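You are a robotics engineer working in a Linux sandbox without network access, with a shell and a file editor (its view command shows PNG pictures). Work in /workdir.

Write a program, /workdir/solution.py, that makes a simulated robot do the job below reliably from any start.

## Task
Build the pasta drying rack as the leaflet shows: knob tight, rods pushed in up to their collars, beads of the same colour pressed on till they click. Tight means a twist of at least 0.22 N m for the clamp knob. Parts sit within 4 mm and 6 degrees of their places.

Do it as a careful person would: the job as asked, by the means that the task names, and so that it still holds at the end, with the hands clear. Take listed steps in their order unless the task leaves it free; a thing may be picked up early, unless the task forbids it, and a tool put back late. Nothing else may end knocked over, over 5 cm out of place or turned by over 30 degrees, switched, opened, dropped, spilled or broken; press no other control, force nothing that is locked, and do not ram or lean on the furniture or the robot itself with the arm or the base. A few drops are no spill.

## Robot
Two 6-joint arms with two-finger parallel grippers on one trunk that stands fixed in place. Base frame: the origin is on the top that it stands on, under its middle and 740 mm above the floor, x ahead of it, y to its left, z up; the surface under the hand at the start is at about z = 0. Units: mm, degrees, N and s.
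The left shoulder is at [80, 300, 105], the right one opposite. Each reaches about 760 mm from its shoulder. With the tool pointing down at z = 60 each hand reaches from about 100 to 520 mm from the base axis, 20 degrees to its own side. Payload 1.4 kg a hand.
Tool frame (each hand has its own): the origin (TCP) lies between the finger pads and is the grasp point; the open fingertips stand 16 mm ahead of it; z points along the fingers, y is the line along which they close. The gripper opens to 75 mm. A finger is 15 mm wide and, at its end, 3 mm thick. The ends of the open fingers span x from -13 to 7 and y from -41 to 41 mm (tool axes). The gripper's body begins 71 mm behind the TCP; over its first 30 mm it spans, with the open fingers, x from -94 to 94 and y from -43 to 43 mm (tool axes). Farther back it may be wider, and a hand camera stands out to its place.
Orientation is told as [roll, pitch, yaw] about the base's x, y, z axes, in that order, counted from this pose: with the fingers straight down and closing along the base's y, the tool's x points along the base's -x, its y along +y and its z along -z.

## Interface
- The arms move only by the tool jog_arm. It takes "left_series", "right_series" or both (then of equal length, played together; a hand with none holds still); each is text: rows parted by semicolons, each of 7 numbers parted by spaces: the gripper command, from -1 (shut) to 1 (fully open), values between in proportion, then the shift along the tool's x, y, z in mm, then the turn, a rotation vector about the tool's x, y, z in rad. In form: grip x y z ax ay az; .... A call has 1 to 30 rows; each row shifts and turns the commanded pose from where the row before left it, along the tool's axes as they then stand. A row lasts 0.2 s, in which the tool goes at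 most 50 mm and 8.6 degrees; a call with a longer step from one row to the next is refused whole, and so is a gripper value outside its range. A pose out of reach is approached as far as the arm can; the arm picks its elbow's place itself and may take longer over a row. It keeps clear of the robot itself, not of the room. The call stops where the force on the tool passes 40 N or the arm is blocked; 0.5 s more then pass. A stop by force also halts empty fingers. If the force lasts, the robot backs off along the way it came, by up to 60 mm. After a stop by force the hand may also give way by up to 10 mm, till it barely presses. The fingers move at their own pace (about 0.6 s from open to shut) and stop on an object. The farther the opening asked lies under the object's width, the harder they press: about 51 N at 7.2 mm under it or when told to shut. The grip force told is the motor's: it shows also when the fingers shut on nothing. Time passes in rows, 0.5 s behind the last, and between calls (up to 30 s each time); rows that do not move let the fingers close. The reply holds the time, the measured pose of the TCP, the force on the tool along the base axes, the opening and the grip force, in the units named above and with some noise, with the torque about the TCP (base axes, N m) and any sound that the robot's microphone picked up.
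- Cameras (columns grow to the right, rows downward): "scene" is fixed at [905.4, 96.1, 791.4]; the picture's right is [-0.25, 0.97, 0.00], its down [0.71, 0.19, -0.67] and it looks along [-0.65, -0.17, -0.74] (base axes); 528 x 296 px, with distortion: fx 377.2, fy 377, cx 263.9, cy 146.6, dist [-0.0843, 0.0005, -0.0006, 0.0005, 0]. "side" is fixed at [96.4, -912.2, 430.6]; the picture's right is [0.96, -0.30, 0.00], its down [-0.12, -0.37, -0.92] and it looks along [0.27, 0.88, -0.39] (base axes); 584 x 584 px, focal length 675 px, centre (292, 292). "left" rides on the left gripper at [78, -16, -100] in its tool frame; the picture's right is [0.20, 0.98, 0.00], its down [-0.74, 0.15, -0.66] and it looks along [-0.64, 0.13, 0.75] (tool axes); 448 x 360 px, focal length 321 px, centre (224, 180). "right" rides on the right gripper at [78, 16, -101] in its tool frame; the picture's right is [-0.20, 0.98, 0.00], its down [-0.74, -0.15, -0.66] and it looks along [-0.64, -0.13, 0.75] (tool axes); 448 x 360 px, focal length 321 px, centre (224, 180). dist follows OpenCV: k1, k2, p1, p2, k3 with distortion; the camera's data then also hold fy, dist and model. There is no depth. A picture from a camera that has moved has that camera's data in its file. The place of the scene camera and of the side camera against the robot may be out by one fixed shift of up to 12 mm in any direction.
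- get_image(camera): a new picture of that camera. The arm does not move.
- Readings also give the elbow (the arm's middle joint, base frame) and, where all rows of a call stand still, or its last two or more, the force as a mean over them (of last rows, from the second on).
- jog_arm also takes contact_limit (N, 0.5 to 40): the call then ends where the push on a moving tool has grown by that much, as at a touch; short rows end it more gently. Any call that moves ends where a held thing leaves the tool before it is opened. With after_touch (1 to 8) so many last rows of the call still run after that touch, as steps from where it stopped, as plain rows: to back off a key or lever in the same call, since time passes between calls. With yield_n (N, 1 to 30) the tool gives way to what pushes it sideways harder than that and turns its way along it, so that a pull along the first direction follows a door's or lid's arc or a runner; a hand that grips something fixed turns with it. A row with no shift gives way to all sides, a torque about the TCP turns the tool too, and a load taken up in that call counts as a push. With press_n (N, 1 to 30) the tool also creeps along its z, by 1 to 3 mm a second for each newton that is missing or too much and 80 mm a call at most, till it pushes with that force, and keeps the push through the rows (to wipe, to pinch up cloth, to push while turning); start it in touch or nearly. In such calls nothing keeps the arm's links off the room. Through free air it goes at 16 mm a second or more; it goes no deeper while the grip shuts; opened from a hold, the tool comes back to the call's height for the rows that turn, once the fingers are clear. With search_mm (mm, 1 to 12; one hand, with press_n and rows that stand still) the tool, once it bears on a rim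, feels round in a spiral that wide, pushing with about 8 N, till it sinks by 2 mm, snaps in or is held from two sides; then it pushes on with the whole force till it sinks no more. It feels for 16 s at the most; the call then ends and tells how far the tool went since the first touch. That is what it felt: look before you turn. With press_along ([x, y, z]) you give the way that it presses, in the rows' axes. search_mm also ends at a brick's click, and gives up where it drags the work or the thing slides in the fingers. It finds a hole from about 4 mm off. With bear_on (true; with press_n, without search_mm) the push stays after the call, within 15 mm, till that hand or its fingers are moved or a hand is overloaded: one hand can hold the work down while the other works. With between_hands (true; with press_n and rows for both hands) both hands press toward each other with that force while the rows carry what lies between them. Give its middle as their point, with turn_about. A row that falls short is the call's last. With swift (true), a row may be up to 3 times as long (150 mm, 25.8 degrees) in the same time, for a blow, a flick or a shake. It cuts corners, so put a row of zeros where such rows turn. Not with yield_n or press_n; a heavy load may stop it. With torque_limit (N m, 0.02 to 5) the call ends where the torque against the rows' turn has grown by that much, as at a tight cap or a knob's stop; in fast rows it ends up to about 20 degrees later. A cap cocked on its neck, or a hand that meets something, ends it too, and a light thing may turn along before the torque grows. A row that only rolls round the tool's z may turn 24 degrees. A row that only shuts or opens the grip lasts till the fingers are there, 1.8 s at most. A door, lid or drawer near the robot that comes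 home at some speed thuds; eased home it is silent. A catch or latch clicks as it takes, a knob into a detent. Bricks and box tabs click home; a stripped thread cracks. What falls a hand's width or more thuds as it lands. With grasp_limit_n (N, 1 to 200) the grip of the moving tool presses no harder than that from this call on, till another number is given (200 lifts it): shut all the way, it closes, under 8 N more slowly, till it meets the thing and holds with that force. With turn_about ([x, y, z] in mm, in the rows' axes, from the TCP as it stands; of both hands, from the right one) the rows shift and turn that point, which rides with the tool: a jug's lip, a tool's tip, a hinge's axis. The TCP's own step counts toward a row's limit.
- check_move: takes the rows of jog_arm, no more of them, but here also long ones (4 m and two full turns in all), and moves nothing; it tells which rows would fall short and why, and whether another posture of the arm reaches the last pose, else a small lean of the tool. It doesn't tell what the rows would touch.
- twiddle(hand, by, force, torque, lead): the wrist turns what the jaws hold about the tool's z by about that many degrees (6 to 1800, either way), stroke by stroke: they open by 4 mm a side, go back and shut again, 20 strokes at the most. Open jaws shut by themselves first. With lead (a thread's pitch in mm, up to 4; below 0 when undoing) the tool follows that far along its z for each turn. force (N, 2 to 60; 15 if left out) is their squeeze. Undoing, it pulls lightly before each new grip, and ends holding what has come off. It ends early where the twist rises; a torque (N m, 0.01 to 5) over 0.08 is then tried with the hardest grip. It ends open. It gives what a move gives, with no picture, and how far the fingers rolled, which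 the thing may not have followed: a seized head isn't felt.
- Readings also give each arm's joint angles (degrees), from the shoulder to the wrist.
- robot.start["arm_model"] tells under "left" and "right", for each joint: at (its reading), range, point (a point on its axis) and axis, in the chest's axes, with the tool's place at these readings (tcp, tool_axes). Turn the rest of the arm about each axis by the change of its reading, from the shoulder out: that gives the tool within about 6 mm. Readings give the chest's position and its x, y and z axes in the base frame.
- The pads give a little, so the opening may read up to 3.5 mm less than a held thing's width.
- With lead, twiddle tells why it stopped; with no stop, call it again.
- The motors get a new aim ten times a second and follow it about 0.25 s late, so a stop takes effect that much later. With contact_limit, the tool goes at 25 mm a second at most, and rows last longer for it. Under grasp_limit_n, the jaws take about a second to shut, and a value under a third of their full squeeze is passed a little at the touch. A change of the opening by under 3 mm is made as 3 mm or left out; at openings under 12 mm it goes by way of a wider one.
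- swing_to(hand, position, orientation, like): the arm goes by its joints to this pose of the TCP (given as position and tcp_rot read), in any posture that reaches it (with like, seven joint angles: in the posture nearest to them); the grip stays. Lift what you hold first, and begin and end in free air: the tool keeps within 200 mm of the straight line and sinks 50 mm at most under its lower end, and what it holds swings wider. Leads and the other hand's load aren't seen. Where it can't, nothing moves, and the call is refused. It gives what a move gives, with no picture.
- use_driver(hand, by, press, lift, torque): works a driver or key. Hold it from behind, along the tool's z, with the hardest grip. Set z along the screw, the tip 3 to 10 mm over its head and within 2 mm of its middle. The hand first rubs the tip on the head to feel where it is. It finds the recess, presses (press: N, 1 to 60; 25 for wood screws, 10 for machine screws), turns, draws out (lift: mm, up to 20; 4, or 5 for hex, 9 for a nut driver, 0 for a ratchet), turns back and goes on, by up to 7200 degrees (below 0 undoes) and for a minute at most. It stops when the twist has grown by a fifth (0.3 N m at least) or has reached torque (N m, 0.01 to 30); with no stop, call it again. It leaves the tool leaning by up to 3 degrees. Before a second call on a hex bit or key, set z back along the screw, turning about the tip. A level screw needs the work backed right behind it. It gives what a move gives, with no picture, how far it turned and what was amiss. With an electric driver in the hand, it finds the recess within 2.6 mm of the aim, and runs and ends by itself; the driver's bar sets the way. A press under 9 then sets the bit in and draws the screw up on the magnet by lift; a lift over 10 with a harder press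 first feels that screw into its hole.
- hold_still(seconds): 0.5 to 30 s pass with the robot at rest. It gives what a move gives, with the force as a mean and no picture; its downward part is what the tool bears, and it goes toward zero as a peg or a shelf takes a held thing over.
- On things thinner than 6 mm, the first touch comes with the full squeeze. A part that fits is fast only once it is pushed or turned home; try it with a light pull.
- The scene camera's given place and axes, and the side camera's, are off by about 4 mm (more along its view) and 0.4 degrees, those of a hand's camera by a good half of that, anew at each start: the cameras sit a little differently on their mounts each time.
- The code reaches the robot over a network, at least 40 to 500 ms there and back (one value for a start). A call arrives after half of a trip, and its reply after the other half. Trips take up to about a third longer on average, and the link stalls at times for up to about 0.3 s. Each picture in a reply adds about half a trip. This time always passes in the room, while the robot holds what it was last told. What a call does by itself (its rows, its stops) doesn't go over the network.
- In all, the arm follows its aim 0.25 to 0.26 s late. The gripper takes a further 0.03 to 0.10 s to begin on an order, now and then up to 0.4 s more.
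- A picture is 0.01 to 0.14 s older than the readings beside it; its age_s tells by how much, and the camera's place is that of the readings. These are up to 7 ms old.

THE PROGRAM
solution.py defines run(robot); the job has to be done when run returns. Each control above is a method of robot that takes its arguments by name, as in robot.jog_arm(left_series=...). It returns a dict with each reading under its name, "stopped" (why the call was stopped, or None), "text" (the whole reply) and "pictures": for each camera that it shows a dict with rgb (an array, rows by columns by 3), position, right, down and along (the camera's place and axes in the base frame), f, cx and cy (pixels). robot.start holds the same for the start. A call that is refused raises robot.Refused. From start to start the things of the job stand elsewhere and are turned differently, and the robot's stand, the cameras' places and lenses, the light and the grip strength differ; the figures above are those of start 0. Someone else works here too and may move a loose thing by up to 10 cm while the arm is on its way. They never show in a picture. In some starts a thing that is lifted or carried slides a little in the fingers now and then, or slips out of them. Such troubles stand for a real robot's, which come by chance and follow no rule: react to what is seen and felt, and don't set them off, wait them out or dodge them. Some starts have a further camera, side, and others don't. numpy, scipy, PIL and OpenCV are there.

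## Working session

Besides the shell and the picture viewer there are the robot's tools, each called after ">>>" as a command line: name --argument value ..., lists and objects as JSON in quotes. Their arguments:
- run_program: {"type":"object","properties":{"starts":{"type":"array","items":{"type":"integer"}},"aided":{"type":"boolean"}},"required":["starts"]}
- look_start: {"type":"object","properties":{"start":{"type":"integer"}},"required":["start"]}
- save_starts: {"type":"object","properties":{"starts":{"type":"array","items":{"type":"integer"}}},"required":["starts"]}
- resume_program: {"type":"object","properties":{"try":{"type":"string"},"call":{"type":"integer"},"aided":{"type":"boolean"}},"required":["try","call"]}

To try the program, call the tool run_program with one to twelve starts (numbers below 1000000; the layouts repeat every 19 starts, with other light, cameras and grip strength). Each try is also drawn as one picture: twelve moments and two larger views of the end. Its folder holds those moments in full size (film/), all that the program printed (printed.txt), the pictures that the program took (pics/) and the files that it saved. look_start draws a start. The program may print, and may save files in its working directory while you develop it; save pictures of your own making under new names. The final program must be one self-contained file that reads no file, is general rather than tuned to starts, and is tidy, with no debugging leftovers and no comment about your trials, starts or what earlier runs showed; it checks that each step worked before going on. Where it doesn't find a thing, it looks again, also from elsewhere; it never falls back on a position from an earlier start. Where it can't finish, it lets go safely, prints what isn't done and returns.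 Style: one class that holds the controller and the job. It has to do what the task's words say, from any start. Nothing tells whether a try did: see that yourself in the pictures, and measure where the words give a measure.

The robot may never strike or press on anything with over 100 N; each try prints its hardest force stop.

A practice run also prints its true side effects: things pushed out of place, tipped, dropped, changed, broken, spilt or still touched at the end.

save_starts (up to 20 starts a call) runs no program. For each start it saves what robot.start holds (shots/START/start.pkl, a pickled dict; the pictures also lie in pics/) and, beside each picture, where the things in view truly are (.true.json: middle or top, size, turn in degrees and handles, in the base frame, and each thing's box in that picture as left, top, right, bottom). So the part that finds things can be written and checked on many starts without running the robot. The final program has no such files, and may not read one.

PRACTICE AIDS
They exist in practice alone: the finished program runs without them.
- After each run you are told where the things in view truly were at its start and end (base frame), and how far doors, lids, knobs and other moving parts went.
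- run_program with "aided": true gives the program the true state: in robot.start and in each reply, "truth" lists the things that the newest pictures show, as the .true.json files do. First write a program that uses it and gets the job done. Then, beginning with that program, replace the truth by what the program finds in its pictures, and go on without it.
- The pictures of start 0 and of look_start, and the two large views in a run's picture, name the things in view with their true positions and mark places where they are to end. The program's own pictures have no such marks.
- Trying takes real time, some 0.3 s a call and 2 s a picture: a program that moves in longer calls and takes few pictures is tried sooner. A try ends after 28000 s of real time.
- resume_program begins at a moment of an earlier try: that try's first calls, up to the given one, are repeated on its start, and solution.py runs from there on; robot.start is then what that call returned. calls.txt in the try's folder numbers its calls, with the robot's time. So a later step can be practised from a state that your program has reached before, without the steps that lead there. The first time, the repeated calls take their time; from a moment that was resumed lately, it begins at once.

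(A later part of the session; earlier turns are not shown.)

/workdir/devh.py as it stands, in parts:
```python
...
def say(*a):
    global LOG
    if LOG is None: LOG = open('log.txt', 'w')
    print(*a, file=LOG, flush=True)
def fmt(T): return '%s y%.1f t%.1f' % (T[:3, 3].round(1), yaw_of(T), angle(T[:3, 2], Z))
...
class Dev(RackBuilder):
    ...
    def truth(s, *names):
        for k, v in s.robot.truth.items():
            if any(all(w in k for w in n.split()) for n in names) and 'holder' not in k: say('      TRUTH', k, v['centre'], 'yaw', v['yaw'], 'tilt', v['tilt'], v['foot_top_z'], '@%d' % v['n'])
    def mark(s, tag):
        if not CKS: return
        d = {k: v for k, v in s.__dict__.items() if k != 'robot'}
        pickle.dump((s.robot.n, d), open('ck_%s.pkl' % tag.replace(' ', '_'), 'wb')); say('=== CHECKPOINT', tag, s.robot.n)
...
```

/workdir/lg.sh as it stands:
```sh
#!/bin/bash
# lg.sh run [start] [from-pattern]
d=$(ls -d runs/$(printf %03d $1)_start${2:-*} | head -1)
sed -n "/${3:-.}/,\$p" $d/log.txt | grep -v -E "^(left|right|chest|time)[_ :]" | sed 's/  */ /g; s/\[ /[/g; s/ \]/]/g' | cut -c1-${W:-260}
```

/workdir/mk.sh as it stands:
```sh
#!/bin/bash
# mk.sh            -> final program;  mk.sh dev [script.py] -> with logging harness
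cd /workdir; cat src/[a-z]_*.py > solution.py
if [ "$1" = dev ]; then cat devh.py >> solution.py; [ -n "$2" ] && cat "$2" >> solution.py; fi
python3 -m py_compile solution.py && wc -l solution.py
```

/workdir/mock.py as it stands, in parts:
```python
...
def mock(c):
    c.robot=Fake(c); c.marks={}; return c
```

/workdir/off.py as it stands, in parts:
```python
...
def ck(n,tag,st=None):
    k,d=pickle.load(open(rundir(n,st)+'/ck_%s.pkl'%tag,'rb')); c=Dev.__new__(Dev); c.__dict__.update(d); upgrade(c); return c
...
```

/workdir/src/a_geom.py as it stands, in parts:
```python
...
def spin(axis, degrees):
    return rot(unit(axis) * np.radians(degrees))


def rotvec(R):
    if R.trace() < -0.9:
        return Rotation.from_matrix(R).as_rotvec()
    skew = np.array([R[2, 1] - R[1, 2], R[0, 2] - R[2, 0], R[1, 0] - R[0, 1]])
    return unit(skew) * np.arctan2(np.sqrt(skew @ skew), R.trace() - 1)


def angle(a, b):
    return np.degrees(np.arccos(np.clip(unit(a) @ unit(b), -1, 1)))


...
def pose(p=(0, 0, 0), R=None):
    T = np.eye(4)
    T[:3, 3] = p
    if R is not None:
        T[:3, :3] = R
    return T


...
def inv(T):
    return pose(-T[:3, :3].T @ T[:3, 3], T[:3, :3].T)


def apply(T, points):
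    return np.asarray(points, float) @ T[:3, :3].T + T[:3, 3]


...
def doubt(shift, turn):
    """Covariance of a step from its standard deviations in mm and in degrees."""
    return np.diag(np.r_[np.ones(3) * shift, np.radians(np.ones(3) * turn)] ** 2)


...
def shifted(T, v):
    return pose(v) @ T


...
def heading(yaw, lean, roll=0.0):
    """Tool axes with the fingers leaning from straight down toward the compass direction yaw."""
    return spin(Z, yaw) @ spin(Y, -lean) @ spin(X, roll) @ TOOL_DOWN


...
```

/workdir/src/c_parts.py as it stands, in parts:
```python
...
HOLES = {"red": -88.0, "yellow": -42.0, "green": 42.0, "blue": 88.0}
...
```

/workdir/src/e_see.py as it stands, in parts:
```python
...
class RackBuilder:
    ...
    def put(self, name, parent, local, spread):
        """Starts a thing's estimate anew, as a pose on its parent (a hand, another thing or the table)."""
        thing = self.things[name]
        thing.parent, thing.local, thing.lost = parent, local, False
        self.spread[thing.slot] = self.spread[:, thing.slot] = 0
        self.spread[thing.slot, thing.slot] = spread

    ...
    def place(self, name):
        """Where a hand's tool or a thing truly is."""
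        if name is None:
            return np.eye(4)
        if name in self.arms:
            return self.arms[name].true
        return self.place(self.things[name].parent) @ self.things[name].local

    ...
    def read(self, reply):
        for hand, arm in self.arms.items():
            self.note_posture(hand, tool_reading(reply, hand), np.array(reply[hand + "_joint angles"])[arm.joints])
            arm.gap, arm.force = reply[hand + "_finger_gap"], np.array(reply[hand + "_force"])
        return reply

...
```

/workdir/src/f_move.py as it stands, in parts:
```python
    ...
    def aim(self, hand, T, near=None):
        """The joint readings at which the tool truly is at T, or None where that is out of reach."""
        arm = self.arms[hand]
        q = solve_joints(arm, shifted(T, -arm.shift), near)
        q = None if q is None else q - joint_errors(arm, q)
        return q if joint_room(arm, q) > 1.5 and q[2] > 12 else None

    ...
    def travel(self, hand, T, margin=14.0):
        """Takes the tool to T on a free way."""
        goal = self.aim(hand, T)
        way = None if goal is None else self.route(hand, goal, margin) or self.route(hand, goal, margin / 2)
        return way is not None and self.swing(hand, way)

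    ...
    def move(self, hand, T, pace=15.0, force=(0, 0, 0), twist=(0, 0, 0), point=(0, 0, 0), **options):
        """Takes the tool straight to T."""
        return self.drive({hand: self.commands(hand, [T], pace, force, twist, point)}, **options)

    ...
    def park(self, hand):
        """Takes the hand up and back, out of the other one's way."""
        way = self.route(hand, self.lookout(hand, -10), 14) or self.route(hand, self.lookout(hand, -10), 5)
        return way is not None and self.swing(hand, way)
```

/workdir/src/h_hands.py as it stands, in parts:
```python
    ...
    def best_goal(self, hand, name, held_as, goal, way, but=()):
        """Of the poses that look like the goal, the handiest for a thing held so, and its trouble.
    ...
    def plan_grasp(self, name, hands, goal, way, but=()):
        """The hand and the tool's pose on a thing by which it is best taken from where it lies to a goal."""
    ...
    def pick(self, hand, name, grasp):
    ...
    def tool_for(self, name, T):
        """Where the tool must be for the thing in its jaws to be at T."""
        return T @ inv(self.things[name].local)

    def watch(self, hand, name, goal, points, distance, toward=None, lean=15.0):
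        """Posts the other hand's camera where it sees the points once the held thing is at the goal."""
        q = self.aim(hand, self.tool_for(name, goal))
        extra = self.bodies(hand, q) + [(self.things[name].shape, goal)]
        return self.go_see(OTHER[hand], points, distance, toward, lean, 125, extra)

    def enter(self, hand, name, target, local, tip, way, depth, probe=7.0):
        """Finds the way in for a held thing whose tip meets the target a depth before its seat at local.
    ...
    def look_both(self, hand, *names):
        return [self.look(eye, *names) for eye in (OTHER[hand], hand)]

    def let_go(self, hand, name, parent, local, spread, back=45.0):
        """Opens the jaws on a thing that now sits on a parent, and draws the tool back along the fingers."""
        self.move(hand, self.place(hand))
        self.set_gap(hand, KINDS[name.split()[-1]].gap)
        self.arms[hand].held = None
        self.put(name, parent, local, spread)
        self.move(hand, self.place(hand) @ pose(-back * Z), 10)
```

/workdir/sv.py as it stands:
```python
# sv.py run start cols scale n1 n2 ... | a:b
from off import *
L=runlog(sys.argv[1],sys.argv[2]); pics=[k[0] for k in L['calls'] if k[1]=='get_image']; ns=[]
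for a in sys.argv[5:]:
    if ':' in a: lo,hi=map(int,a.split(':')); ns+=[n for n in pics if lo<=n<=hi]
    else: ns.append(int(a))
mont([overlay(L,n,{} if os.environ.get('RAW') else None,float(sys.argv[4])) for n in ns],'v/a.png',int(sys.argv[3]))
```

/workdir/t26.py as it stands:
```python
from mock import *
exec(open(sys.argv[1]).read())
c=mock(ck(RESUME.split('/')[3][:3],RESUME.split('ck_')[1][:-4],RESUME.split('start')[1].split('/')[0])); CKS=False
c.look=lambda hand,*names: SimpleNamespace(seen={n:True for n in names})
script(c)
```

```bash
cd /workdir && cat > ex16.py <<'EOF'
RESUME='/workdir/runs/025_start5/ck_lim0.7.pkl'
def script(c):
    c.put('post','base',pose((0,0,8)),doubt((.4,.4,.2),(.1,.1,1)))
    c.put('beam','post',pose((0,0,143)),doubt((.5,.5,.5),(.3,.3,1.5)))
    c.put('disc','post',pose((0,0,156)),doubt((.5,.5,.5),(.3,.3,1.5)))
    c.let_go('left','knob','post',pose((0,0,168)),doubt((.3,.3,.5),(.1,.1,1)))
    c.look_both('left','base','post','beam','disc','knob'); c.truth('beam')
    name='blue rod'; seat=pose((HOLES['blue'],0,0)); B=c.place('beam')
    way=[-d*B[:3,1] for d in (0,70,150)]
    hand,grasp=c.plan_grasp(name,['right'],B@seat,way,['beam'])
    say('grasp',hand,grasp[:3,3],angle(grasp[:3,2],-Z))
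    c.park('left')
    ok=c.pick(hand,name,grasp); say('picked',ok); c.truth(name); c.mark('rod_up'); assert ok
    cost,goal=c.best_goal(hand,name,c.things[name].local,B@seat,way,['beam']); local=inv(B)@goal; say('cost',cost,fmt(local))
    assert c.travel(hand,c.tool_for(name,B@shifted(local,-155*Y)))
    say('watch',c.watch(hand,name,B@shifted(local,-140*Y),apply(B,[(88,-15,0),(88,-50,0)]),230,-60,20))
    c.look_both(hand,'beam',name); c.truth(name,'beam'); say('rel',fmt(inv(c.place('beam'))@c.place(name)))
    c.mark('rod_over')
EOF
./mk.sh dev ex16.py; python3 t26.py ex16.py | cut -c1-150
```

```text
1547 solution.py
#1 t1 l 1r  d[ 0.2  0.1 -1.3] at[311.7 -32.2 199. ] dq[0. 0. 0. 0. 0. 0.] F[0. 0. 0.] M[0, 0, 0] g32.0 
#2 t1 l 1r  d[0. 0. 0.] at[311.7 -32.2 199. ] dq[0. 0. 0. 0. 0. 0.] F[0. 0. 0.] M[0, 0, 0] g54.0 
#3 t3 l 7r  d[-24.7   8.6  37.2] at[287.  -23.7 236.2] dq[0. 0. 0. 0. 0. 0.] F[0. 0. 0.] M[0, 0, 0] g54.0 
grasp right [  0.17 -55.     0.98] 24.062975653462047
#4 t6 l 11r  d[-38.8 355.1 -30.4] at[248.2 331.5 205.8] dq[0. 0. 0. 0. 0. 0.] F[0. 0. 0.] M[0, 0, 0] g54.0 
#5 t7 r 1r  d[-0.8  0.4  0.2] at[ 270.9 -132.7  215.4] dq[0. 0. 0. 0. 0. 0.] F[0. 0. 0.] M[0, 0, 0] g30.0 
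#6 t9 r 9r  d[   5.9 -226.4 -139.3] at[ 276.8 -359.2   76.1] dq[0. 0. 0. 0. 0. 0.] F[0. 0. 0.] M[0, 0, 0] g30.0 
#7 t11 r 6r  d[ -5.3  12.5 -30. ] at[ 271.5 -346.7   46.1] dq[0. 0. 0. 0. 0. 0.] F[0. 0. 0.] M[0, 0, 0] g30.0 
#8 t12 r 5r  d[ -3.5   6.6 -16.8] at[ 268.  -340.    29.3] dq[0. 0. 0. 0. 0. 0.] F[0. 0. 0.] M[0, 0, 0] g30.0 
#9 t13 r 1r  d[ 0.8 -2.   2.8] at[ 268.8 -342.    32.1] dq[0. 0. 0. 0. 0. 0.] F[0. 0. 0.] M[0, 0, 0] g30.0 
#10 t14 r 1r  d[-0.7  1.2 -3.1] at[ 268.  -340.8   29. ] dq[0. 0. 0. 0. 0. 0.] F[0. 0. 0.] M[0, 0, 0] g30.0 
#11 t14 r 1r  d[ 0.6 -1.4  2.9] at[ 268.6 -342.2   31.9] dq[0. 0. 0. 0. 0. 0.] F[0. 0. 0.] M[0, 0, 0] g30.0 
#12 t15 r 1r  d[0. 0. 0.] at[ 268.6 -342.2   31.9] dq[0. 0. 0. 0. 0. 0.] F[0. 0. 0.] M[0, 0, 0] g10.0 
#13 t17 r 6r  d[ 0.7  0.2 32.1] at[ 269.4 -341.9   64. ] dq[0. 0. 0. 0. 0. 0.] F[0. 0. 0.] M[0, 0, 0] g10.0 
picked True
cost 4.36439418655223 [88.  0.  0.] y0.0 t20.0
#14 t19 r 10r  d[157.8 106.8  89.7] at[ 427.1 -235.1  153.7] dq[0. 0. 0. 0. 0. 0.] F[0. 0. 0.] M[0, 0, 0] g10.0 
watch False
rel [  87.9 -155.3    0.4] y0.1 t20.1
```

```bash
cd /workdir && cat > t29.py <<'EOF'
from mock import *
c=mock(ck(25,'lim0.7',5))
a=c.arms['left']; print(a.limits)
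# which TCP heights can be reached at which radius and lean (radial heading)
for lean in (0,15,30,45,60,75,90):
    row=[]
    for r in range(200,720,50):
        zs=[z for z in range(20,480,10) if c.aim('left',pose((a.foot[0]+r,a.foot[1],z),heading(0,lean))) is not None]
        row.append('%d:%s'%(r,'%d-%d'%(zs[0],zs[-1]) if zs else '-'))
    print(lean,*row)
EOF
python3 t29.py
```

```text
[[-148.  -88.    2.  -88.    2. -118.]
 [ 173.  118.  175.   88.  178.  118.]]
0 200:20-170 250:20-170 300:20-160 350:20-140 400:20-100 450:20-40 500:- 550:- 600:- 650:- 700:-
15 200:20-220 250:20-230 300:20-230 350:20-220 400:20-190 450:20-160 500:20-90 550:- 600:- 650:- 700:-
30 200:20-280 250:20-290 300:20-300 350:20-290 400:20-280 450:20-250 500:20-200 550:20-130 600:- 650:- 700:-
45 200:20-350 250:20-370 300:20-370 350:20-370 400:20-350 450:20-330 500:20-290 550:20-240 600:20-170 650:20-60 700:-
60 200:40-430 250:30-440 300:20-440 350:20-440 400:20-420 450:20-400 500:20-370 550:20-330 600:20-280 650:20-210 700:20-100
75 200:140-470 250:100-470 300:80-470 350:20-470 400:20-470 450:20-470 500:20-440 550:20-410 600:20-370 650:20-310 700:20-230
90 200:230-470 250:160-470 300:150-470 350:90-470 400:80-470 450:60-470 500:30-470 550:20-470 600:20-450 650:20-400 700:20-330
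```

```bash
cd /workdir && python3 - <<'EOF'
import re
s=open('ex16.py').read()
s=s.replace("apply(B,[(88,-15,0),(88,-50,0)]),230,-60,20)","apply(B,[(88,-55,0),(88,-90,0)]),290,-40,32)")
open('ex16.py','w').write(s)
EOF
./mk.sh dev ex16.py; python3 t26.py ex16.py | cut -c1-150 | tail -4
```

```text
1547 solution.py
#14 t19 r 10r  d[157.8 106.8  89.7] at[ 427.1 -235.1  153.7] dq[0. 0. 0. 0. 0. 0.] F[0. 0. 0.] M[0, 0, 0] g10.0 
#15 t22 l 11r  d[  70.3 -327.9   34.6] at[318.4   3.6 240.4] dq[0. 0. 0. 0. 0. 0.] F[0. 0. 0.] M[0, 0, 0] g54.0 
watch True
rel [  87.9 -155.3    0.4] y0.1 t20.1
```

>>> resume_program --try "025_start5" --call 264 --aided true

```text
start 5: the program ran to its end; ended at 597 s after 20 calls; force stops 0; side effects: pr rod blue is still touched; picture: runs/026_start5/film.png
truly, at the start (base frame, mm): pasta rack base middle [312.0, -37.0, 15.0], turned -83.0 degrees; pasta rack post middle [413.0, 276.0, 95.0], turned -90.0 degrees; pasta rack beam middle [332.0, 112.0, 29.0], turned -90.0 degrees; clamp disc middle [358.0, 276.0, 22.0], turned -90.0 degrees; red drying rod middle [316.0, -284.0, 29.0], turned 2.0 degrees; yellow drying rod middle [366.0, -283.0, 29.0], turned 2.0 degrees; green drying rod middle [416.0, -281.0, 29.0], turned 2.0 degrees; blue drying rod middle [266.0, -286.0, 29.0], turned 2.0 degrees; clamp knob middle [349.0, 204.0, 31.0], turned -55.0 degrees; red end bead middle [248.0, 202.0, 26.0], turned 159.0 degrees; yellow end bead middle [303.0, 202.0, 26.0], turned 159.0 degrees; green end bead middle [248.0, 277.0, 26.0], turned 159.0 degrees; blue end bead middle [303.0, 277.0, 26.0], turned 159.0 degrees; rod holder middle [340.0, -284.0, 15.0], turned -88.0 degrees; pasta rack parts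 holder middle [332.0, 192.0, 9.0], turned -90.0 degrees; pasta drying rack leaflet middle [565.0, -40.0, 133.0], turned -90.0 degrees
truly, at the end (base frame, mm): pasta rack base middle [313.0, -37.0, 15.0], turned -83.0 degrees; pasta rack post middle [313.0, -37.0, 99.0], turned -83.0 degrees; pasta rack beam middle [312.0, -37.0, 151.0], turned -85.0 degrees; clamp disc middle [312.0, -37.0, 170.0], turned -150.0 degrees; red drying rod middle [316.0, -284.0, 29.0], turned 2.0 degrees; yellow drying rod middle [366.0, -283.0, 29.0], turned 2.0 degrees; green drying rod middle [416.0, -281.0, 29.0], turned 2.0 degrees; blue drying rod middle [413.0, -185.0, 151.0], turned -180.0 degrees; clamp knob middle [313.0, -37.0, 191.0], turned -133.0 degrees; red end bead middle [248.0, 202.0, 26.0], turned 159.0 degrees; yellow end bead middle [303.0, 202.0, 26.0], turned 159.0 degrees; green end bead middle [248.0, 277.0, 26.0], turned 159.0 degrees; blue end bead middle [303.0, 277.0, 26.0], turned 159.0 degrees; rod holder middle [341.0, -284.0, 15.0], turned -88.0 degrees; pasta drying rack leaflet middle [565.0, -40.0, 133.0], turned -90.0 degrees; pasta rack parts holder middle [332.0, 192.0, 9.0], turned -90.0 degrees
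calls 284 pics 7 cpu 4
```

```bash
cd /workdir && W=170 ./lg.sh 26 5 | tail -52; python3 sv.py 26 5 3 1.2 270:400
```

```text
#265 t567 l 1r d[0.1 0.1 0.2] at[311.7 -32.3 200.4] dq[0.1 0. 0.3 -0.2 0.2 0.4] F[0.7 -1.6 2.1] M[0.07, 0.01, 0.08] g32.3 
#266 t568 l 1r d[-0. -0.1 -0.1] at[311.7 -32.5 200.3] dq[0. -0. 0.4 -0.2 0.2 0.3] F[-0.4 -0.3 0.9] M[-0.02, 0.01, 0.02] g54.1 
#267 t571 l 7r d[-23.6 7.4 34.] at[288.1 -25. 234.3] dq[0.2 -0.4 -0.1 0.4 0.5 0.9] F[-0.2 3. -2.7] M[-0.01, -0.02, -0.04] g54.1 
#268 t571 PIC right
 beam True m0.82 n372 d[0.4 0.5 0.8] [-0.1 -0. -2.2] -> [314.3 -36. 151.9] y5.0 t0.3
 disc True m0.66 n72 d[-0.9 -0.1 -0.9] [0.6 0.1 0.] -> [313.9 -36.1 163.9] y6.4 t0.3
 knob True m0.69 n88 d[-0. -0.1 0.2] [-0. -0.1 0.] -> [314.2 -36.1 176.6] y6.4 t0.2
#269 t571 PIC left
 beam True m0.79 n98 d[0.3 -0.1 -0.5] [-0.1 0.4 -0.2] -> [314.4 -36. 151.9] y4.9 t0.4
 disc True m0.52 n69 d[-0.7 -0.5 0.] [0. -0.2 -0.] -> [313.6 -36.6 163.8] y6.4 t0.3
 knob True m0.69 n53 d[0.4 0.4 -0.] [0. 0. 0.] -> [314.3 -36. 176.5] y6.4 t0.2
 TRUTH pasta rack beam [312.0, -37.0, 151.0] yaw -85.0 tilt 0 [138.0, 164.0] @269
grasp right [0.17 -55. 0.98] 24.062975653462047
#270 t576 l 11r d[-33.9 356.5 -27.9] at[254.4 331.7 206.6] dq[-0.7 -1. 0.9 0.5 -0.5 0.2] F[1.6 -0.7 0.8] M[0.01, 0.05, 0.09] g54.1 
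#271 t577 r 1r d[0. -0. 0.] at[271.7 -132.9 214.5] dq[-0.1 -0.1 -0. 0.2 -0.4 -0.2] F[0.2 0.6 0.6] M[0.0, 0.0, -0.02] g29.7 
#272 t580 r 9r d[5.1 -225.5 -138.1] at[276.8 -358.4 76.5] dq[-0.1 0.3 -0.2 0.2 0.2 -0.3] F[-0.1 1.7 -0.5] M[0.0, -0.03, -0.03] g29.7 
#273 t580 PIC right
 holder True m0.66 n89 d[-3.2 0. -1.2] [-0.1 0.7 -0.2] -> [340.9 -284.1 -0.1] y1.9 t0.3
 blue rod True m0.91 n247 d[-0.3 -1.1 1.] [0.1 0. -0.2] -> [266.4 -286.4 29.2] y1.8 t0.2
#274 t582 r 6r d[-8.3 9.4 -27.7] at[270.8 -349.2 48.3] dq[0.3 0.4 0.3 -0.3 -0.3 -0.1] F[-0.3 -0.6 0.2] M[-0.03, 0.02, 0.01] g29.7 
#275 t582 PIC right
 blue rod True m0.88 n256 d[0.4 -0.8 1.4] [-0.1 0. 0.] -> [266.7 -286.5 29.4] y1.8 t0.2
#276 t584 r 5r d[-4.6 6.1 -16.6] at[267.2 -342.5 30.9] dq[0.3 0.4 0.2 -0.2 -0.3 -0.2] F[-3.4 -0.6 -0.2] M[-0.04, 0.01, 0.06] g29.7 
#277 t586 r 1r d[0.4 0.9 -0.8] at[267.7 -341.6 30.1] dq[0.2 0.2 0.2 -0.3 -0.4 -0.2] F[2.5 -2.1 -0.7] M[0.03, -0.02, -0.04] g29.7 
#278 t587 r 1r d[-0.6 0.5 -0.4] at[267.1 -341.1 29.7] dq[0.1 0.2 0.1 -0.3 -0.4 -0.3] F[0.2 -1.4 -0.4] M[0.0, 0.04, -0.03] g8.6 
#279 t589 r 6r d[0.2 -0.1 28.9] at[267.2 -341.2 58.6] dq[0.2 -0.4 -0.1 0.3 -0.4 -0.3] F[-2. 1.9 -2.5] M[-0.02, -0.06, 0.01] g8.6 
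#280 t589 PIC right
 blue rod True m0.76 n97 d[-0.5 -0.8 1.4] [0.9 -0. 0.3] -> [266.4 -285.9 59.] y2.1 t0.3
picked True
 TRUTH blue drying rod [266.0, -285.0, 58.0] yaw 2.0 tilt 90 [46.0, 70.0] @280
=== CHECKPOINT rod_up 280
cost 4.101970803380508 [88. 0. 0.] y0.0 t20.0
#281 t592 r 9r d[149.5 99.7 91.9] at[417.9 -240. 150.4] dq[0.3 0.4 -0.6 0.1 -0.5 -0.2] F[-2.7 -0.7 -1.8] M[0.0, -0.01, 0.05] g8.6 
#282 t596 l 12r d[62.5 -331.3 33.9] at[316.3 0.7 240.3] dq[0.2 -0.1 0. -0.2 0.4 0.6] F[-3.3 4.9 -4.2] M[-0.01, -0.01, -0.04] g54.1 
watch True
#283 t596 PIC left
 beam True m0.89 n211 d[0.2 -0.2 -0.2] [-0.4 0.2 -0.1] -> [314. -36.1 151.8] y4.9 t0.4
 blue rod True m0.73 n138 d[1.3 0. 0.8] [0.1 -0.2 0.2] -> [414. -186.2 151.3] y4.7 t19.6
#284 t596 PIC right
 beam True m0.91 n33 d[0.1 -0.2 -0.9] [0.1 -0.2 0.1] -> [313.9 -36.3 151.5] y4.9 t0.4
 blue rod True m0.79 n96 d[0.1 -0.2 -0.3] [-0.1 0. -0.3] -> [414.2 -185.4 150.9] y4.5 t19.5
 TRUTH pasta rack beam [312.0, -37.0, 151.0] yaw -85.0 tilt 0 [138.0, 164.0] @284
 TRUTH blue drying rod [413.0, -185.0, 151.0] yaw -180.0 tilt 91 [136.0, 166.0] @284
rel [87.3 -157.1 0.] y-0.4 t19.9
=== CHECKPOINT rod_over 284
```

View /workdir/v/a.png

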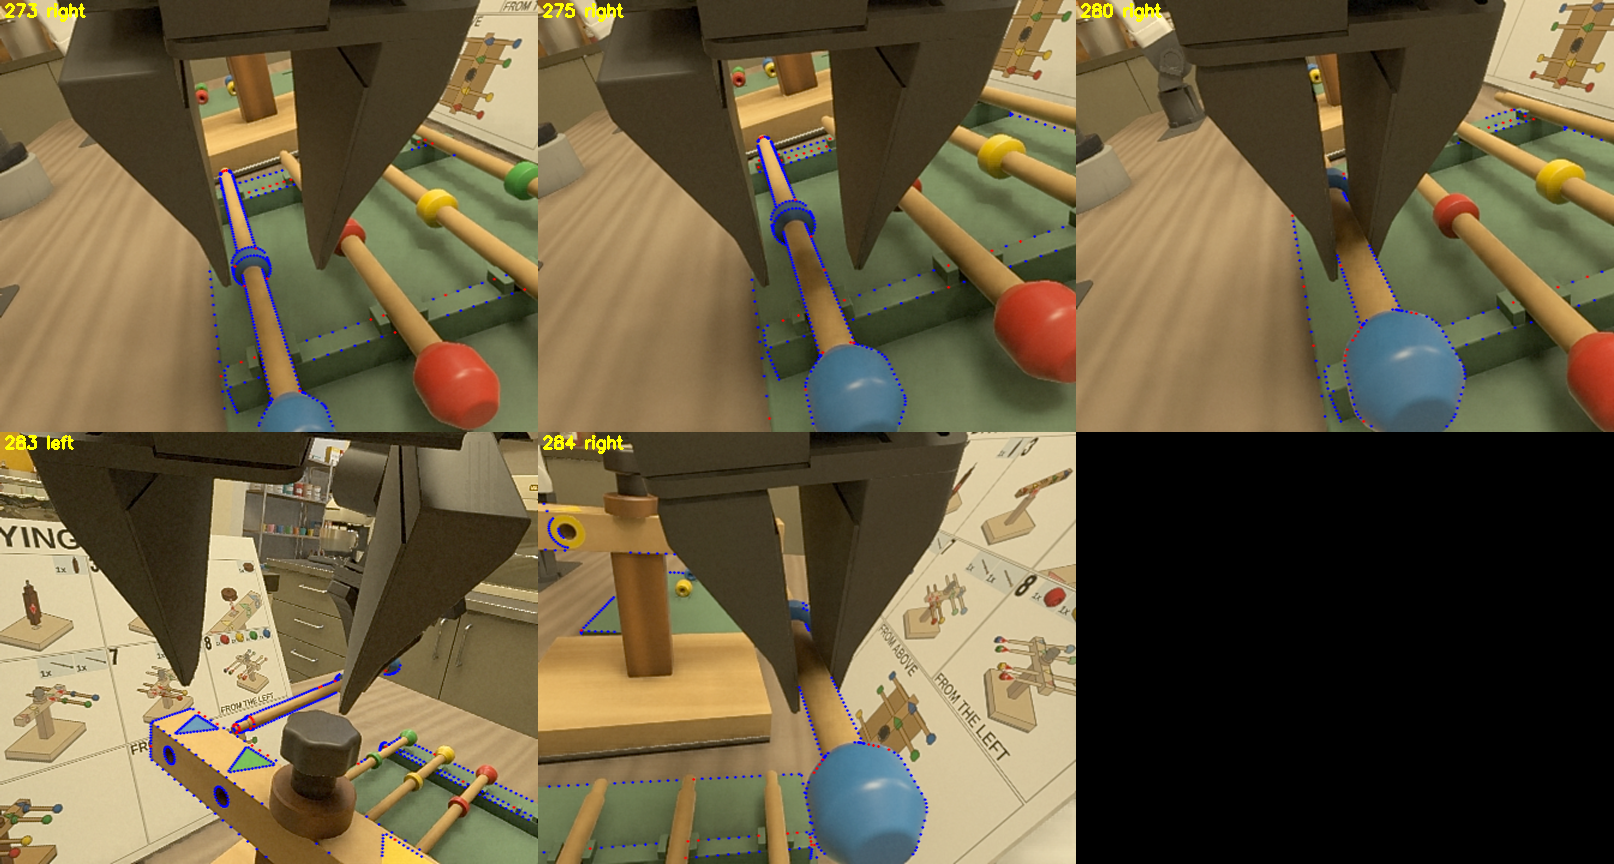

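```bash
cd /workdir && cat > ex17.py <<'EOF'
RESUME='/workdir/runs/026_start5/ck_rod_over.pkl'
def script(c):
    hand='right'; name='blue rod'; B=c.place('beam')
    local=pose((88,0,0),spin(Y,10*round(np.degrees(rotvec((inv(B)@c.place(name))[:3,:3])[1])/10)))
    def rel(): say('REL',fmt(inv(c.place('beam'))@c.place(name))); c.truth(name,'beam','rack base')
    ok=c.enter(hand,name,'beam',local,(0,120,0),Y,135,10); say('entered',ok); rel(); c.mark('tip_in')
    for back in (118,105,80,50,25,10,4,0,-5):
        c.move(hand,c.tool_for(name,c.place('beam')@shifted(local,-back*Y)),5); say('back',back); rel()
        if back in (105,10): c.look_both(hand,'beam',name); rel(); c.mark('b%d'%back)
    c.look_both(hand,'beam',name); rel(); c.mark('rod_end')
EOF
./mk.sh dev ex17.py
```

```text
1539 solution.py
```

>>> resume_program --try "026_start5" --call 284 --aided true

```text
start 5: the program ran to its end; ended at 628 s after 23 calls; force stops 0; side effects: pr rod blue is still touched; picture: runs/027_start5/film.png
truly, at the start (base frame, mm): pasta rack base middle [312.0, -37.0, 15.0], turned -83.0 degrees; pasta rack post middle [413.0, 276.0, 95.0], turned -90.0 degrees; pasta rack beam middle [332.0, 112.0, 29.0], turned -90.0 degrees; clamp disc middle [358.0, 276.0, 22.0], turned -90.0 degrees; red drying rod middle [316.0, -284.0, 29.0], turned 2.0 degrees; yellow drying rod middle [366.0, -283.0, 29.0], turned 2.0 degrees; green drying rod middle [416.0, -281.0, 29.0], turned 2.0 degrees; blue drying rod middle [266.0, -286.0, 29.0], turned 2.0 degrees; clamp knob middle [349.0, 204.0, 31.0], turned -55.0 degrees; red end bead middle [248.0, 202.0, 26.0], turned 159.0 degrees; yellow end bead middle [303.0, 202.0, 26.0], turned 159.0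 degrees; green end bead middle [248.0, 277.0, 26.0], turned 159.0 degrees; blue end bead middle [303.0, 277.0, 26.0], turned 159.0 degrees; rod holder middle [340.0, -284.0, 15.0], turned -88.0 degrees; pasta rack parts holder middle [332.0, 192.0, 9.0], turned -90.0 degrees; pasta drying rack leaflet middle [565.0, -40.0, 133.0], turned -90.0 degrees
truly, at the end (base frame, mm): pasta rack base middle [313.0, -37.0, 15.0], turned -83.0 degrees; pasta rack post middle [313.0, -35.0, 99.0], turned -82.0 degrees; pasta rack beam middle [313.0, -34.0, 151.0], turned -84.0 degrees; clamp disc middle [312.0, -35.0, 170.0], turned -149.0 degrees; red drying rod middle [316.0, -284.0, 29.0], turned 2.0 degrees; yellow drying rod middle [366.0, -283.0, 29.0], turned 2.0 degrees; green drying rod middle [416.0, -281.0, 29.0], turned 2.0 degrees; blue drying rod middle [400.0, -25.0, 150.0], turned 180.0 degrees; clamp knob middle [313.0, -34.0, 191.0], turned -132.0 degrees; red end bead middle [248.0, 202.0, 26.0], turned 159.0 degrees; yellow end bead middle [303.0, 202.0, 26.0], turned 159.0 degrees; green end bead middle [248.0, 277.0, 26.0], turned 159.0 degrees; blue end bead middle [303.0, 277.0, 26.0], turned 159.0 degrees; pasta drying rack leaflet middle [565.0, -40.0, 133.0], turned -90.0 degrees; rod holder middle [341.0, -284.0, 15.0], turned -88.0 degrees; pasta rack parts holder middle [332.0, 192.0, 9.0], turned -90.0 degrees
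calls 307 pics 8 cpu 2
```

```bash
cd /workdir && W=170 ./lg.sh 27 5 | grep -v "rack base" | sed 's/pasta rack//; s/drying rod//; s/TRUTH//'
```

```text
#285 t596 PIC left
 beam True m0.88 n210 d[0. -0.2 -0.1] [-0.3 0. -0.2] -> [313.9 -36.3 151.5] y4.8 t0.4
 blue rod True m0.75 n140 d[0.9 0.2 -0.1] [-0.4 -0. -0.1] -> [413.6 -185.1 150.9] y4.5 t19.5
#286 t596 PIC right
 beam True m0.91 n33 d[0.1 -0.1 -0.4] [0.1 -0.2 0.1] -> [313.9 -36.4 151.3] y4.8 t0.4
 blue rod True m0.79 n94 d[0. -0.2 -0.1] [-0.1 0. -0.2] -> [414.5 -185.5 150.9] y4.3 t19.5
#287 t600 r 7r d[-0.5 17.7 -0.7] at[417.9 -221.3 150.3] dq[0.4 0.2 -0.1 -0.1 -0.3 0.1] F[0.3 -1.5 0.1] M[-0.03, 0.02, 0.01] g8.6 
#288 t602 r 7r d[-1.2 9.2 -0.5] at[416.8 -212.1 149.8] dq[0.8 -0.1 0.1 -0.5 -0.5 0.2] F[0. -1.6 -0.6] M[0.16, 0.01, 0.02] g8.6 
#289 t604 r 5r d[0.4 -13.2 0.3] at[417.2 -225.2 150.1] dq[-0. -0.4 0.2 -0.1 -0.4 -0.5] F[1.6 -0.5 1.] M[-0.04, 0.02, -0.03] g8.6 
#290 t605 r 3r d[0.4 2.1 -0.1] at[417.5 -223.2 150.] dq[0.3 -0.5 0.2 -0.5 -0.4 0.3] F[0.8 0.2 1.2] M[-0.04, 0.02, 0.01] g8.6 
#291 t607 r 3r d[-0.5 2.7 1.3] at[417. -220.4 151.3] dq[0.3 -0.3 0.1 -0.2 -0.3 0.1] F[1. 0. 0.6] M[-0.04, 0.05, 0.0] g8.6 
#292 t609 r 7r d[-0.9 14.3 0.4] at[416.1 -206.2 151.7] dq[0.1 0.2 -0.3 -0.1 -0.2 -0.1] F[-1.7 -0.2 -0.3] M[0.01, -0.02, 0.03] g8.6 
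entered True
REL [87.5 -124.1 1.1] y0.1 t20.2
   beam [313.0, -37.0, 151.0] yaw -85.0 tilt 0 [138.0, 164.0] @292
  blue  [410.0, -152.0, 153.0] yaw -176.0 tilt 90 [139.0, 166.0] @292
=== CHECKPOINT tip_in 292
#293 t610 r 3r d[-0.4 4.5 0.2] at[415.6 -201.6 151.9] dq[0.4 0.3 -0.2 -0.4 -0.3 0.2] F[-1.3 -0.4 0.2] M[-0.03, 0.05, 0.04] g8.6 
back 118
REL [87.6 -119.6 1.] y0.0 t20.2
   beam [312.0, -34.0, 151.0] yaw -84.0 tilt 1 [138.0, 164.0] @293
  blue  [410.0, -147.0, 153.0] yaw -177.0 tilt 90 [139.0, 167.0] @293
#294 t612 r 5r d[-1.3 13.7 -0.4] at[414.3 -188. 151.5] dq[0.2 0.2 -0.3 -0.3 -0.4 -0.] F[-3.8 -1.1 -1.1] M[0.0, 0.06, 0.0] g8.6 
back 105
REL [87.5 -105.8 0.7] y-0.0 t20.2
   beam [313.0, -37.0, 151.0] yaw -84.0 tilt 0 [138.0, 164.0] @294
  blue  [408.0, -133.0, 152.0] yaw -178.0 tilt 90 [138.0, 166.0] @294
#295 t612 PIC left
 beam True m0.88 n212 d[0.2 0.3 0.2] [-0.2 0.1 0.8] -> [314. -36.4 151.4] y5.0 t0.4
 blue rod True m0.82 n122 d[0.6 0.4 -0.6] [0.1 -0. -0.] -> [410.2 -134.3 151.6] y4.8 t19.8
#296 t612 PIC right
 beam True m0.85 n51 d[0.8 0.1 -0.3] [0. -0.2 0.1] -> [314.1 -36.5 151.3] y5.0 t0.4
 blue rod True m0.79 n94 d[0. -0.3 -0.1] [-0. 0. -0.1] -> [410.5 -133.1 151.4] y4.9 t19.9
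REL [87.7 -104.6 0.5] y-0.1 t20.2
   beam [313.0, -37.0, 151.0] yaw -84.0 tilt 0 [138.0, 164.0] @296
  blue  [408.0, -133.0, 152.0] yaw -178.0 tilt 90 [138.0, 166.0] @296
=== CHECKPOINT b105 296
#297 t615 r 7r d[-1.8 22.9 -0.1] at[413.1 -163.6 151.4] dq[0.3 0.2 -0.3 -0.3 -0.3 0.3] F[-0.7 -0.7 -0.6] M[0.01, 0.0, 0.07] g8.6 
back 80
REL [87.6 -81.6 0.5] y0.2 t20.2
   beam [312.0, -37.0, 151.0] yaw -84.0 tilt 0 [138.0, 164.0] @297
  blue  [407.0, -109.0, 152.0] yaw -177.0 tilt 91 [138.0, 166.0] @297
#298 t618 r 9r d[-2.7 31.1 -0.8] at[410.5 -132.4 150.6] dq[0.3 0.2 -0.4 -0.2 -0.1 0.1] F[-1. -0.3 -0.6] M[0.01, 0.03, -0.01] g8.6 
back 50
REL [87.7 -50.4 -0.1] y0.0 t20.1
   beam [313.0, -37.0, 151.0] yaw -84.0 tilt 0 [138.0, 164.0] @298
  blue  [404.0, -78.0, 151.0] yaw -177.0 tilt 90 [138.0, 165.0] @298
#299 t620 r 8r d[-2.1 25.2 -0.2] at[408.3 -107.3 150.4] dq[0.1 0.2 -0.5 0. -0.5 -0.] F[-2.2 -0.9 -1.5] M[0.0, 0.0, 0.02] g8.6 
back 25
REL [87.8 -25.1 -0.4] y0.0 t20.3
   beam [313.0, -37.0, 151.0] yaw -84.0 tilt 0 [138.0, 164.0] @299
  blue  [402.0, -53.0, 151.0] yaw -177.0 tilt 90 [137.0, 165.0] @299
#300 t622 r 6r d[-0.9 15.1 -0.2] at[407.4 -92.2 150.3] dq[0.2 -0. -0.2 -0.2 -0.1 0.2] F[-1.2 -1.3 -0.9] M[0.02, 0.01, 0.05] g8.6 
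back 10
REL [88. -10. -0.4] y0.2 t20.1
   beam [313.0, -37.0, 151.0] yaw -84.0 tilt 0 [138.0, 164.0] @300
  blue  [401.0, -37.0, 151.0] yaw -177.0 tilt 90 [137.0, 165.0] @300
#301 t622 PIC left
 beam True m0.79 n188 d[0. 0.1 0.3] [-0.5 0.3 1.1] -> [314.2 -36.5 151.5] y6.1 t1.0
 blue rod True m0.87 n107 d[0.8 0.7 -0.5] [-0.1 -0.1 -0.1] -> [403. -38.3 150.4] y5.2 t19.8
#302 t622 PIC right
 beam True m0.88 n89 d[0.8 -0. -0.3] [0.4 0.1 0.1] -> [314.6 -36.7 151.3] y6.1 t0.9
 blue rod True m0.81 n94 d[-0. -0.3 -0.1] [-0. 0. -0.1] -> [403.1 -37.1 150.2] y5.2 t19.8
REL [88. -9.8 -0.1] y-1.1 t20.5
   beam [313.0, -37.0, 151.0] yaw -84.0 tilt 0 [138.0, 164.0] @302
  blue  [401.0, -37.0, 151.0] yaw -177.0 tilt 90 [137.0, 165.0] @302
=== CHECKPOINT b10 302
#303 t625 r 4r d[-0.1 5.4 -0.1] at[407.7 -85.2 150.2] dq[0.3 0.1 -0.4 0.2 -0.3 -0.1] F[-2.1 -0.7 -1.] M[-0.02, -0.05, -0.03] g8.6 
back 4
REL [87.4 -4.4 -0.4] y0.1 t20.0
   beam [313.0, -37.0, 151.0] yaw -84.0 tilt 0 [138.0, 164.0] @303
  blue  [400.0, -31.0, 151.0] yaw -178.0 tilt 91 [136.0, 165.0] @303
#304 t626 r 3r d[-0.7 3.8 0.2] at[407. -81.5 150.4] dq[0.3 0.2 -0.5 0.2 -0. 0.2] F[-1.9 -1.3 -0.8] M[0.0, 0.0, 0.04] g8.6 
back 0
REL [87.1 -0.6 -0.1] y0.2 t20.0
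   beam [313.0, -37.0, 151.0] yaw -83.0 tilt 0 [138.0, 164.0] @304
  blue  [400.0, -27.0, 151.0] yaw -178.0 tilt 91 [136.0, 165.0] @304
#305 t627 r 3r d[0.2 2.4 0.4] at[407.2 -79.1 150.7] dq[0.4 0.3 -0.6 0.1 -0.5 0.2] F[-2. -1.5 -0.6] M[0.02, 0.02, 0.02] g8.6 
back -5
REL [88. 1.7 -0.2] y-0.1 t20.2
   beam [313.0, -35.0, 151.0] yaw -84.0 tilt 1 [137.0, 165.0] @305
  blue  [400.0, -25.0, 150.0] yaw 180.0 tilt 91 [135.0, 166.0] @305
#306 t627 PIC left
 beam True m0.78 n185 d[0.5 1.7 -0.2] [-0.8 -0. 0.3] -> [315.8 -36.1 150.] y6.7 t1.5
 blue rod True m0.89 n90 d[0.4 -0.2 -0.2] [-0.3 -0. -0.1] -> [402. -25.8 150.1] y6.2 t19.5
#307 t627 PIC right
 beam True m0.87 n94 d[-1. 1.4 1.6] [0.2 0.5 -0.3] -> [314.8 -35.3 151.2] y6.4 t1.5
 blue rod True m0.83 n92 d[0. -0.3 -0.1] [-0. 0. -0.1] -> [402.4 -24.9 149.4] y6.3 t19.6
REL [88.1 0.5 -0.6] y-0.6 t20.3
   beam [313.0, -34.0, 151.0] yaw -84.0 tilt 1 [137.0, 165.0] @307
  blue  [400.0, -25.0, 150.0] yaw 180.0 tilt 91 [135.0, 166.0] @307
=== CHECKPOINT rod_end 307
```

```bash
cd /workdir && cat > ex18.py <<'EOF'
RESUME='/workdir/runs/027_start5/ck_rod_end.pkl'
def script(c):
    rod='blue rod'; name='blue bead'
    c.move('right',shifted(c.place('right'),-2*c.place('beam')[:3,1]),4)
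    seat=pose((0,119,0)); R=c.place(rod)
    way=[d*R[:3,1] for d in (0,45)]
    hand,grasp=c.plan_grasp(name,['left'],R@seat,way,['beam',rod])
    say('grasp',hand,grasp[:3,3],angle(grasp[:3,2],-Z), fmt(c.place(name)))
    ok=c.pick(hand,name,grasp); say('picked',ok); c.truth(name); c.mark('bead_up'); assert ok
    cost,goal=c.best_goal(hand,name,c.things[name].local,R@seat,way,['beam',rod]); local=inv(R)@goal; say('cost',cost,fmt(local))
    assert c.travel(hand,c.tool_for(name,R@shifted(local,47*Y)))
    c.look_both(hand,'beam',rod,name); c.truth(name,rod); say('rel',fmt(inv(c.place(rod))@c.place(name)))
    c.move(hand,c.tool_for(name,c.place(rod)@shifted(local,22*Y)),6)
    c.look_both(hand,'beam',rod,name); c.truth(name,rod); say('rel',fmt(inv(c.place(rod))@c.place(name)))
    c.mark('bead_over')
EOF
./mk.sh dev ex18.py; python3 t26.py ex18.py | cut -c1-150 | grep -v "^#"
```

```text
1544 solution.py
grasp left [0. 6. 9.] 29.999999999999993 [304.9 277.9  26.1] y-0.9 t0.0
picked True
cost 1.8298344998130895 [  0. 119.   0.] y0.0 t20.0
rel [  0.  165.8   0.6] y-0.0 t20.0
rel [  1.7 140.5   0.2] y0.0 t19.6
```

>>> resume_program --try "027_start5" --call 307 --aided true

```text
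start 5: the program ran to its end; ended at 643 s after 10 calls; force stops 0; side effects: pr rod blue is still touched; pr bead blue is still touched; picture: runs/028_start5/film.png
truly, at the start (base frame, mm): pasta rack base middle [312.0, -37.0, 15.0], turned -83.0 degrees; pasta rack post middle [413.0, 276.0, 95.0], turned -90.0 degrees; pasta rack beam middle [332.0, 112.0, 29.0], turned -90.0 degrees; clamp disc middle [358.0, 276.0, 22.0], turned -90.0 degrees; red drying rod middle [316.0, -284.0, 29.0], turned 2.0 degrees; yellow drying rod middle [366.0, -283.0, 29.0], turned 2.0 degrees; green drying rod middle [416.0, -281.0, 29.0], turned 2.0 degrees; blue drying rod middle [266.0, -286.0, 29.0], turned 2.0 degrees; clamp knob middle [349.0, 204.0, 31.0], turned -55.0 degrees; red end bead middle [248.0, 202.0, 26.0], turned 159.0 degrees; yellow end bead middle [303.0, 202.0, 26.0], turned 159.0 degrees; green end bead middle [248.0, 277.0, 26.0], turned 159.0 degrees; blue end bead middle [303.0, 277.0, 26.0], turned 159.0 degrees; rod holder middle [340.0, -284.0, 15.0], turned -88.0 degrees; pasta rack parts holder middle [332.0, 192.0, 9.0], turned -90.0 degrees; pasta drying rack leaflet middle [565.0, -40.0, 133.0], turned -90.0 degrees
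truly, at the end (base frame, mm): pasta rack base middle [313.0, -37.0, 15.0], turned -83.0 degrees; pasta rack post middle [313.0, -36.0, 99.0], turned -82.0 degrees; pasta rack beam middle [313.0, -36.0, 151.0], turned -83.0 degrees; clamp disc middle [312.0, -36.0, 170.0], turned -148.0 degrees; red drying rod middle [316.0, -284.0, 29.0], turned 2.0 degrees; yellow drying rod middle [366.0, -283.0, 29.0], turned 2.0 degrees; green drying rod middle [416.0, -281.0, 29.0], turned 2.0 degrees; blue drying rod middle [400.0, -26.0, 151.0], turned 180.0 degrees; clamp knob middle [313.0, -36.0, 191.0], turned -131.0 degrees; red end bead middle [248.0, 202.0, 26.0], turned 159.0 degrees; yellow end bead middle [303.0, 202.0, 26.0], turned 159.0 degrees; green end bead middle [248.0, 277.0, 26.0], turned 159.0 degrees; blue end bead middle [304.0, 275.0, 56.0], turned 116.0 degrees; pasta rack parts holder middle [332.0, 192.0, 9.0], turned -90.0 degrees; pasta drying rack leaflet middle [565.0, -40.0, 133.0], turned -90.0 degrees; rod holder middle [341.0, -284.0, 15.0], turned -88.0 degrees
Traceback (most recent call last):
  File "solution.py", line 1525, in run
    try: script(c)
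         ~~~~~~^^^
  File "solution.py", line 1538, in script
    ok=c.pick(hand,name,grasp); say('picked',ok); c.truth(name); c.mark('bead_up'); assert ok
                                                                                           ^^
AssertionError

calls 317 pics 3 cpu 2
```

```bash
cd /workdir && W=150 ./lg.sh 28 5 | sed 's/pasta rack//; s/drying rod//; s/TRUTH//'; python3 sv.py 28 5 3 1.2 300:400
```

```text
#308 t630 r 2r d[-0.2 -0.4 0.7] at[406.8 -78.7 151.] dq[-0.2 -0.4 0.4 0.1 -0.4 -0.3] F[4.8 2.7 2.9] M[0.02, -0.02, 0.01] g8.6 
grasp left [0. 6. 9.] 29.999999999999993 [304.9 277.9 26.1] y-0.9 t0.0
#309 t631 l 1r d[0. -0. 0.] at[316.7 -1.2 241.6] dq[0.1 -0.2 0.4 -0.2 0.5 0.6] F[-0.4 0.9 -1.2] M[-0.06, -0.02, -0.04] g40.3 
#310 t634 l 11r d[-5.1 310.2 -162.6] at[311.6 308.9 78.9] dq[-0.5 -1.1 1.3 0. -0.4 0.1] F[-0.6 -1.2 1.2] M[0.07, -0.01, 0.01] g40.3 
#311 t634 PIC left
 tray True m0.86 n126 d[-2.3 -0.1 -1.3] [0.2 0.5 0.] -> [332.7 192.6 -0.1] y-0.5 t0.3
 holder True m0.81 n67 d[-0.8 0.4 -2.8] [0.2 0.2 -0.] -> [340.7 -283.8 -0.3] y1.9 t0.4
 blue bead True m0.72 n30 d[-1.1 -0.4 0.8] [0. 0. -0.6] -> [304. 277.4 26.3] y-1.1 t0.0
#312 t637 l 7r d[-10.1 -16. -28.5] at[303. 292.9 50.6] dq[-0.1 -1.2 1.4 -0.7 -0.3 0.8] F[1.6 1.1 0.8] M[0.05, 0.0, 0.0] g40.3 
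#313 t637 PIC left
 blue bead True m0.61 n28 d[-0. 0. 0.4] [0. 0. -0.3] -> [304. 277.3 26.4] y-1.2 t0.0
#314 t639 l 5r d[1.1 -9.5 -14.] at[304.1 283.8 36.4] dq[0. -0.8 1.5 -0.8 -0.4 0.7] F[0.6 -0.3 1.6] M[0.06, 0.08, 0.02] g40.3 
#315 t640 l 1r d[0.3 -1. -1.2] at[304.4 282.8 35.2] dq[-0.2 -0.8 1.2 -0.2 -0.3 0.5] F[-0.4 1.5 3.] M[0.02, -0.05, -0.03] g19.5 
#316 t642 l 6r d[-0.3 -1. 28.9] at[304.1 281.8 64.1] dq[-0.1 -1.4 1. -0.3 -0.2 0.7] F[0.7 -0.2 -0.9] M[0.05, 0.01, 0.02] g19.5 
#317 t642 PIC left
picked None
  blue end bead [304.0, 275.0, 56.0] yaw 115.0 tilt 90 [46.0, 66.0] @317
=== CHECKPOINT bead_up 317
Traceback (most recent call last):
 File "solution.py", line 1525, in run
 try: script(c)
 ~~~~~~^^^
 File "solution.py", line 1538, in script
 ok=c.pick(hand,name,grasp); say('picked',ok); c.truth(name); c.mark('bead_up'); assert ok
 ^^
AssertionError
```

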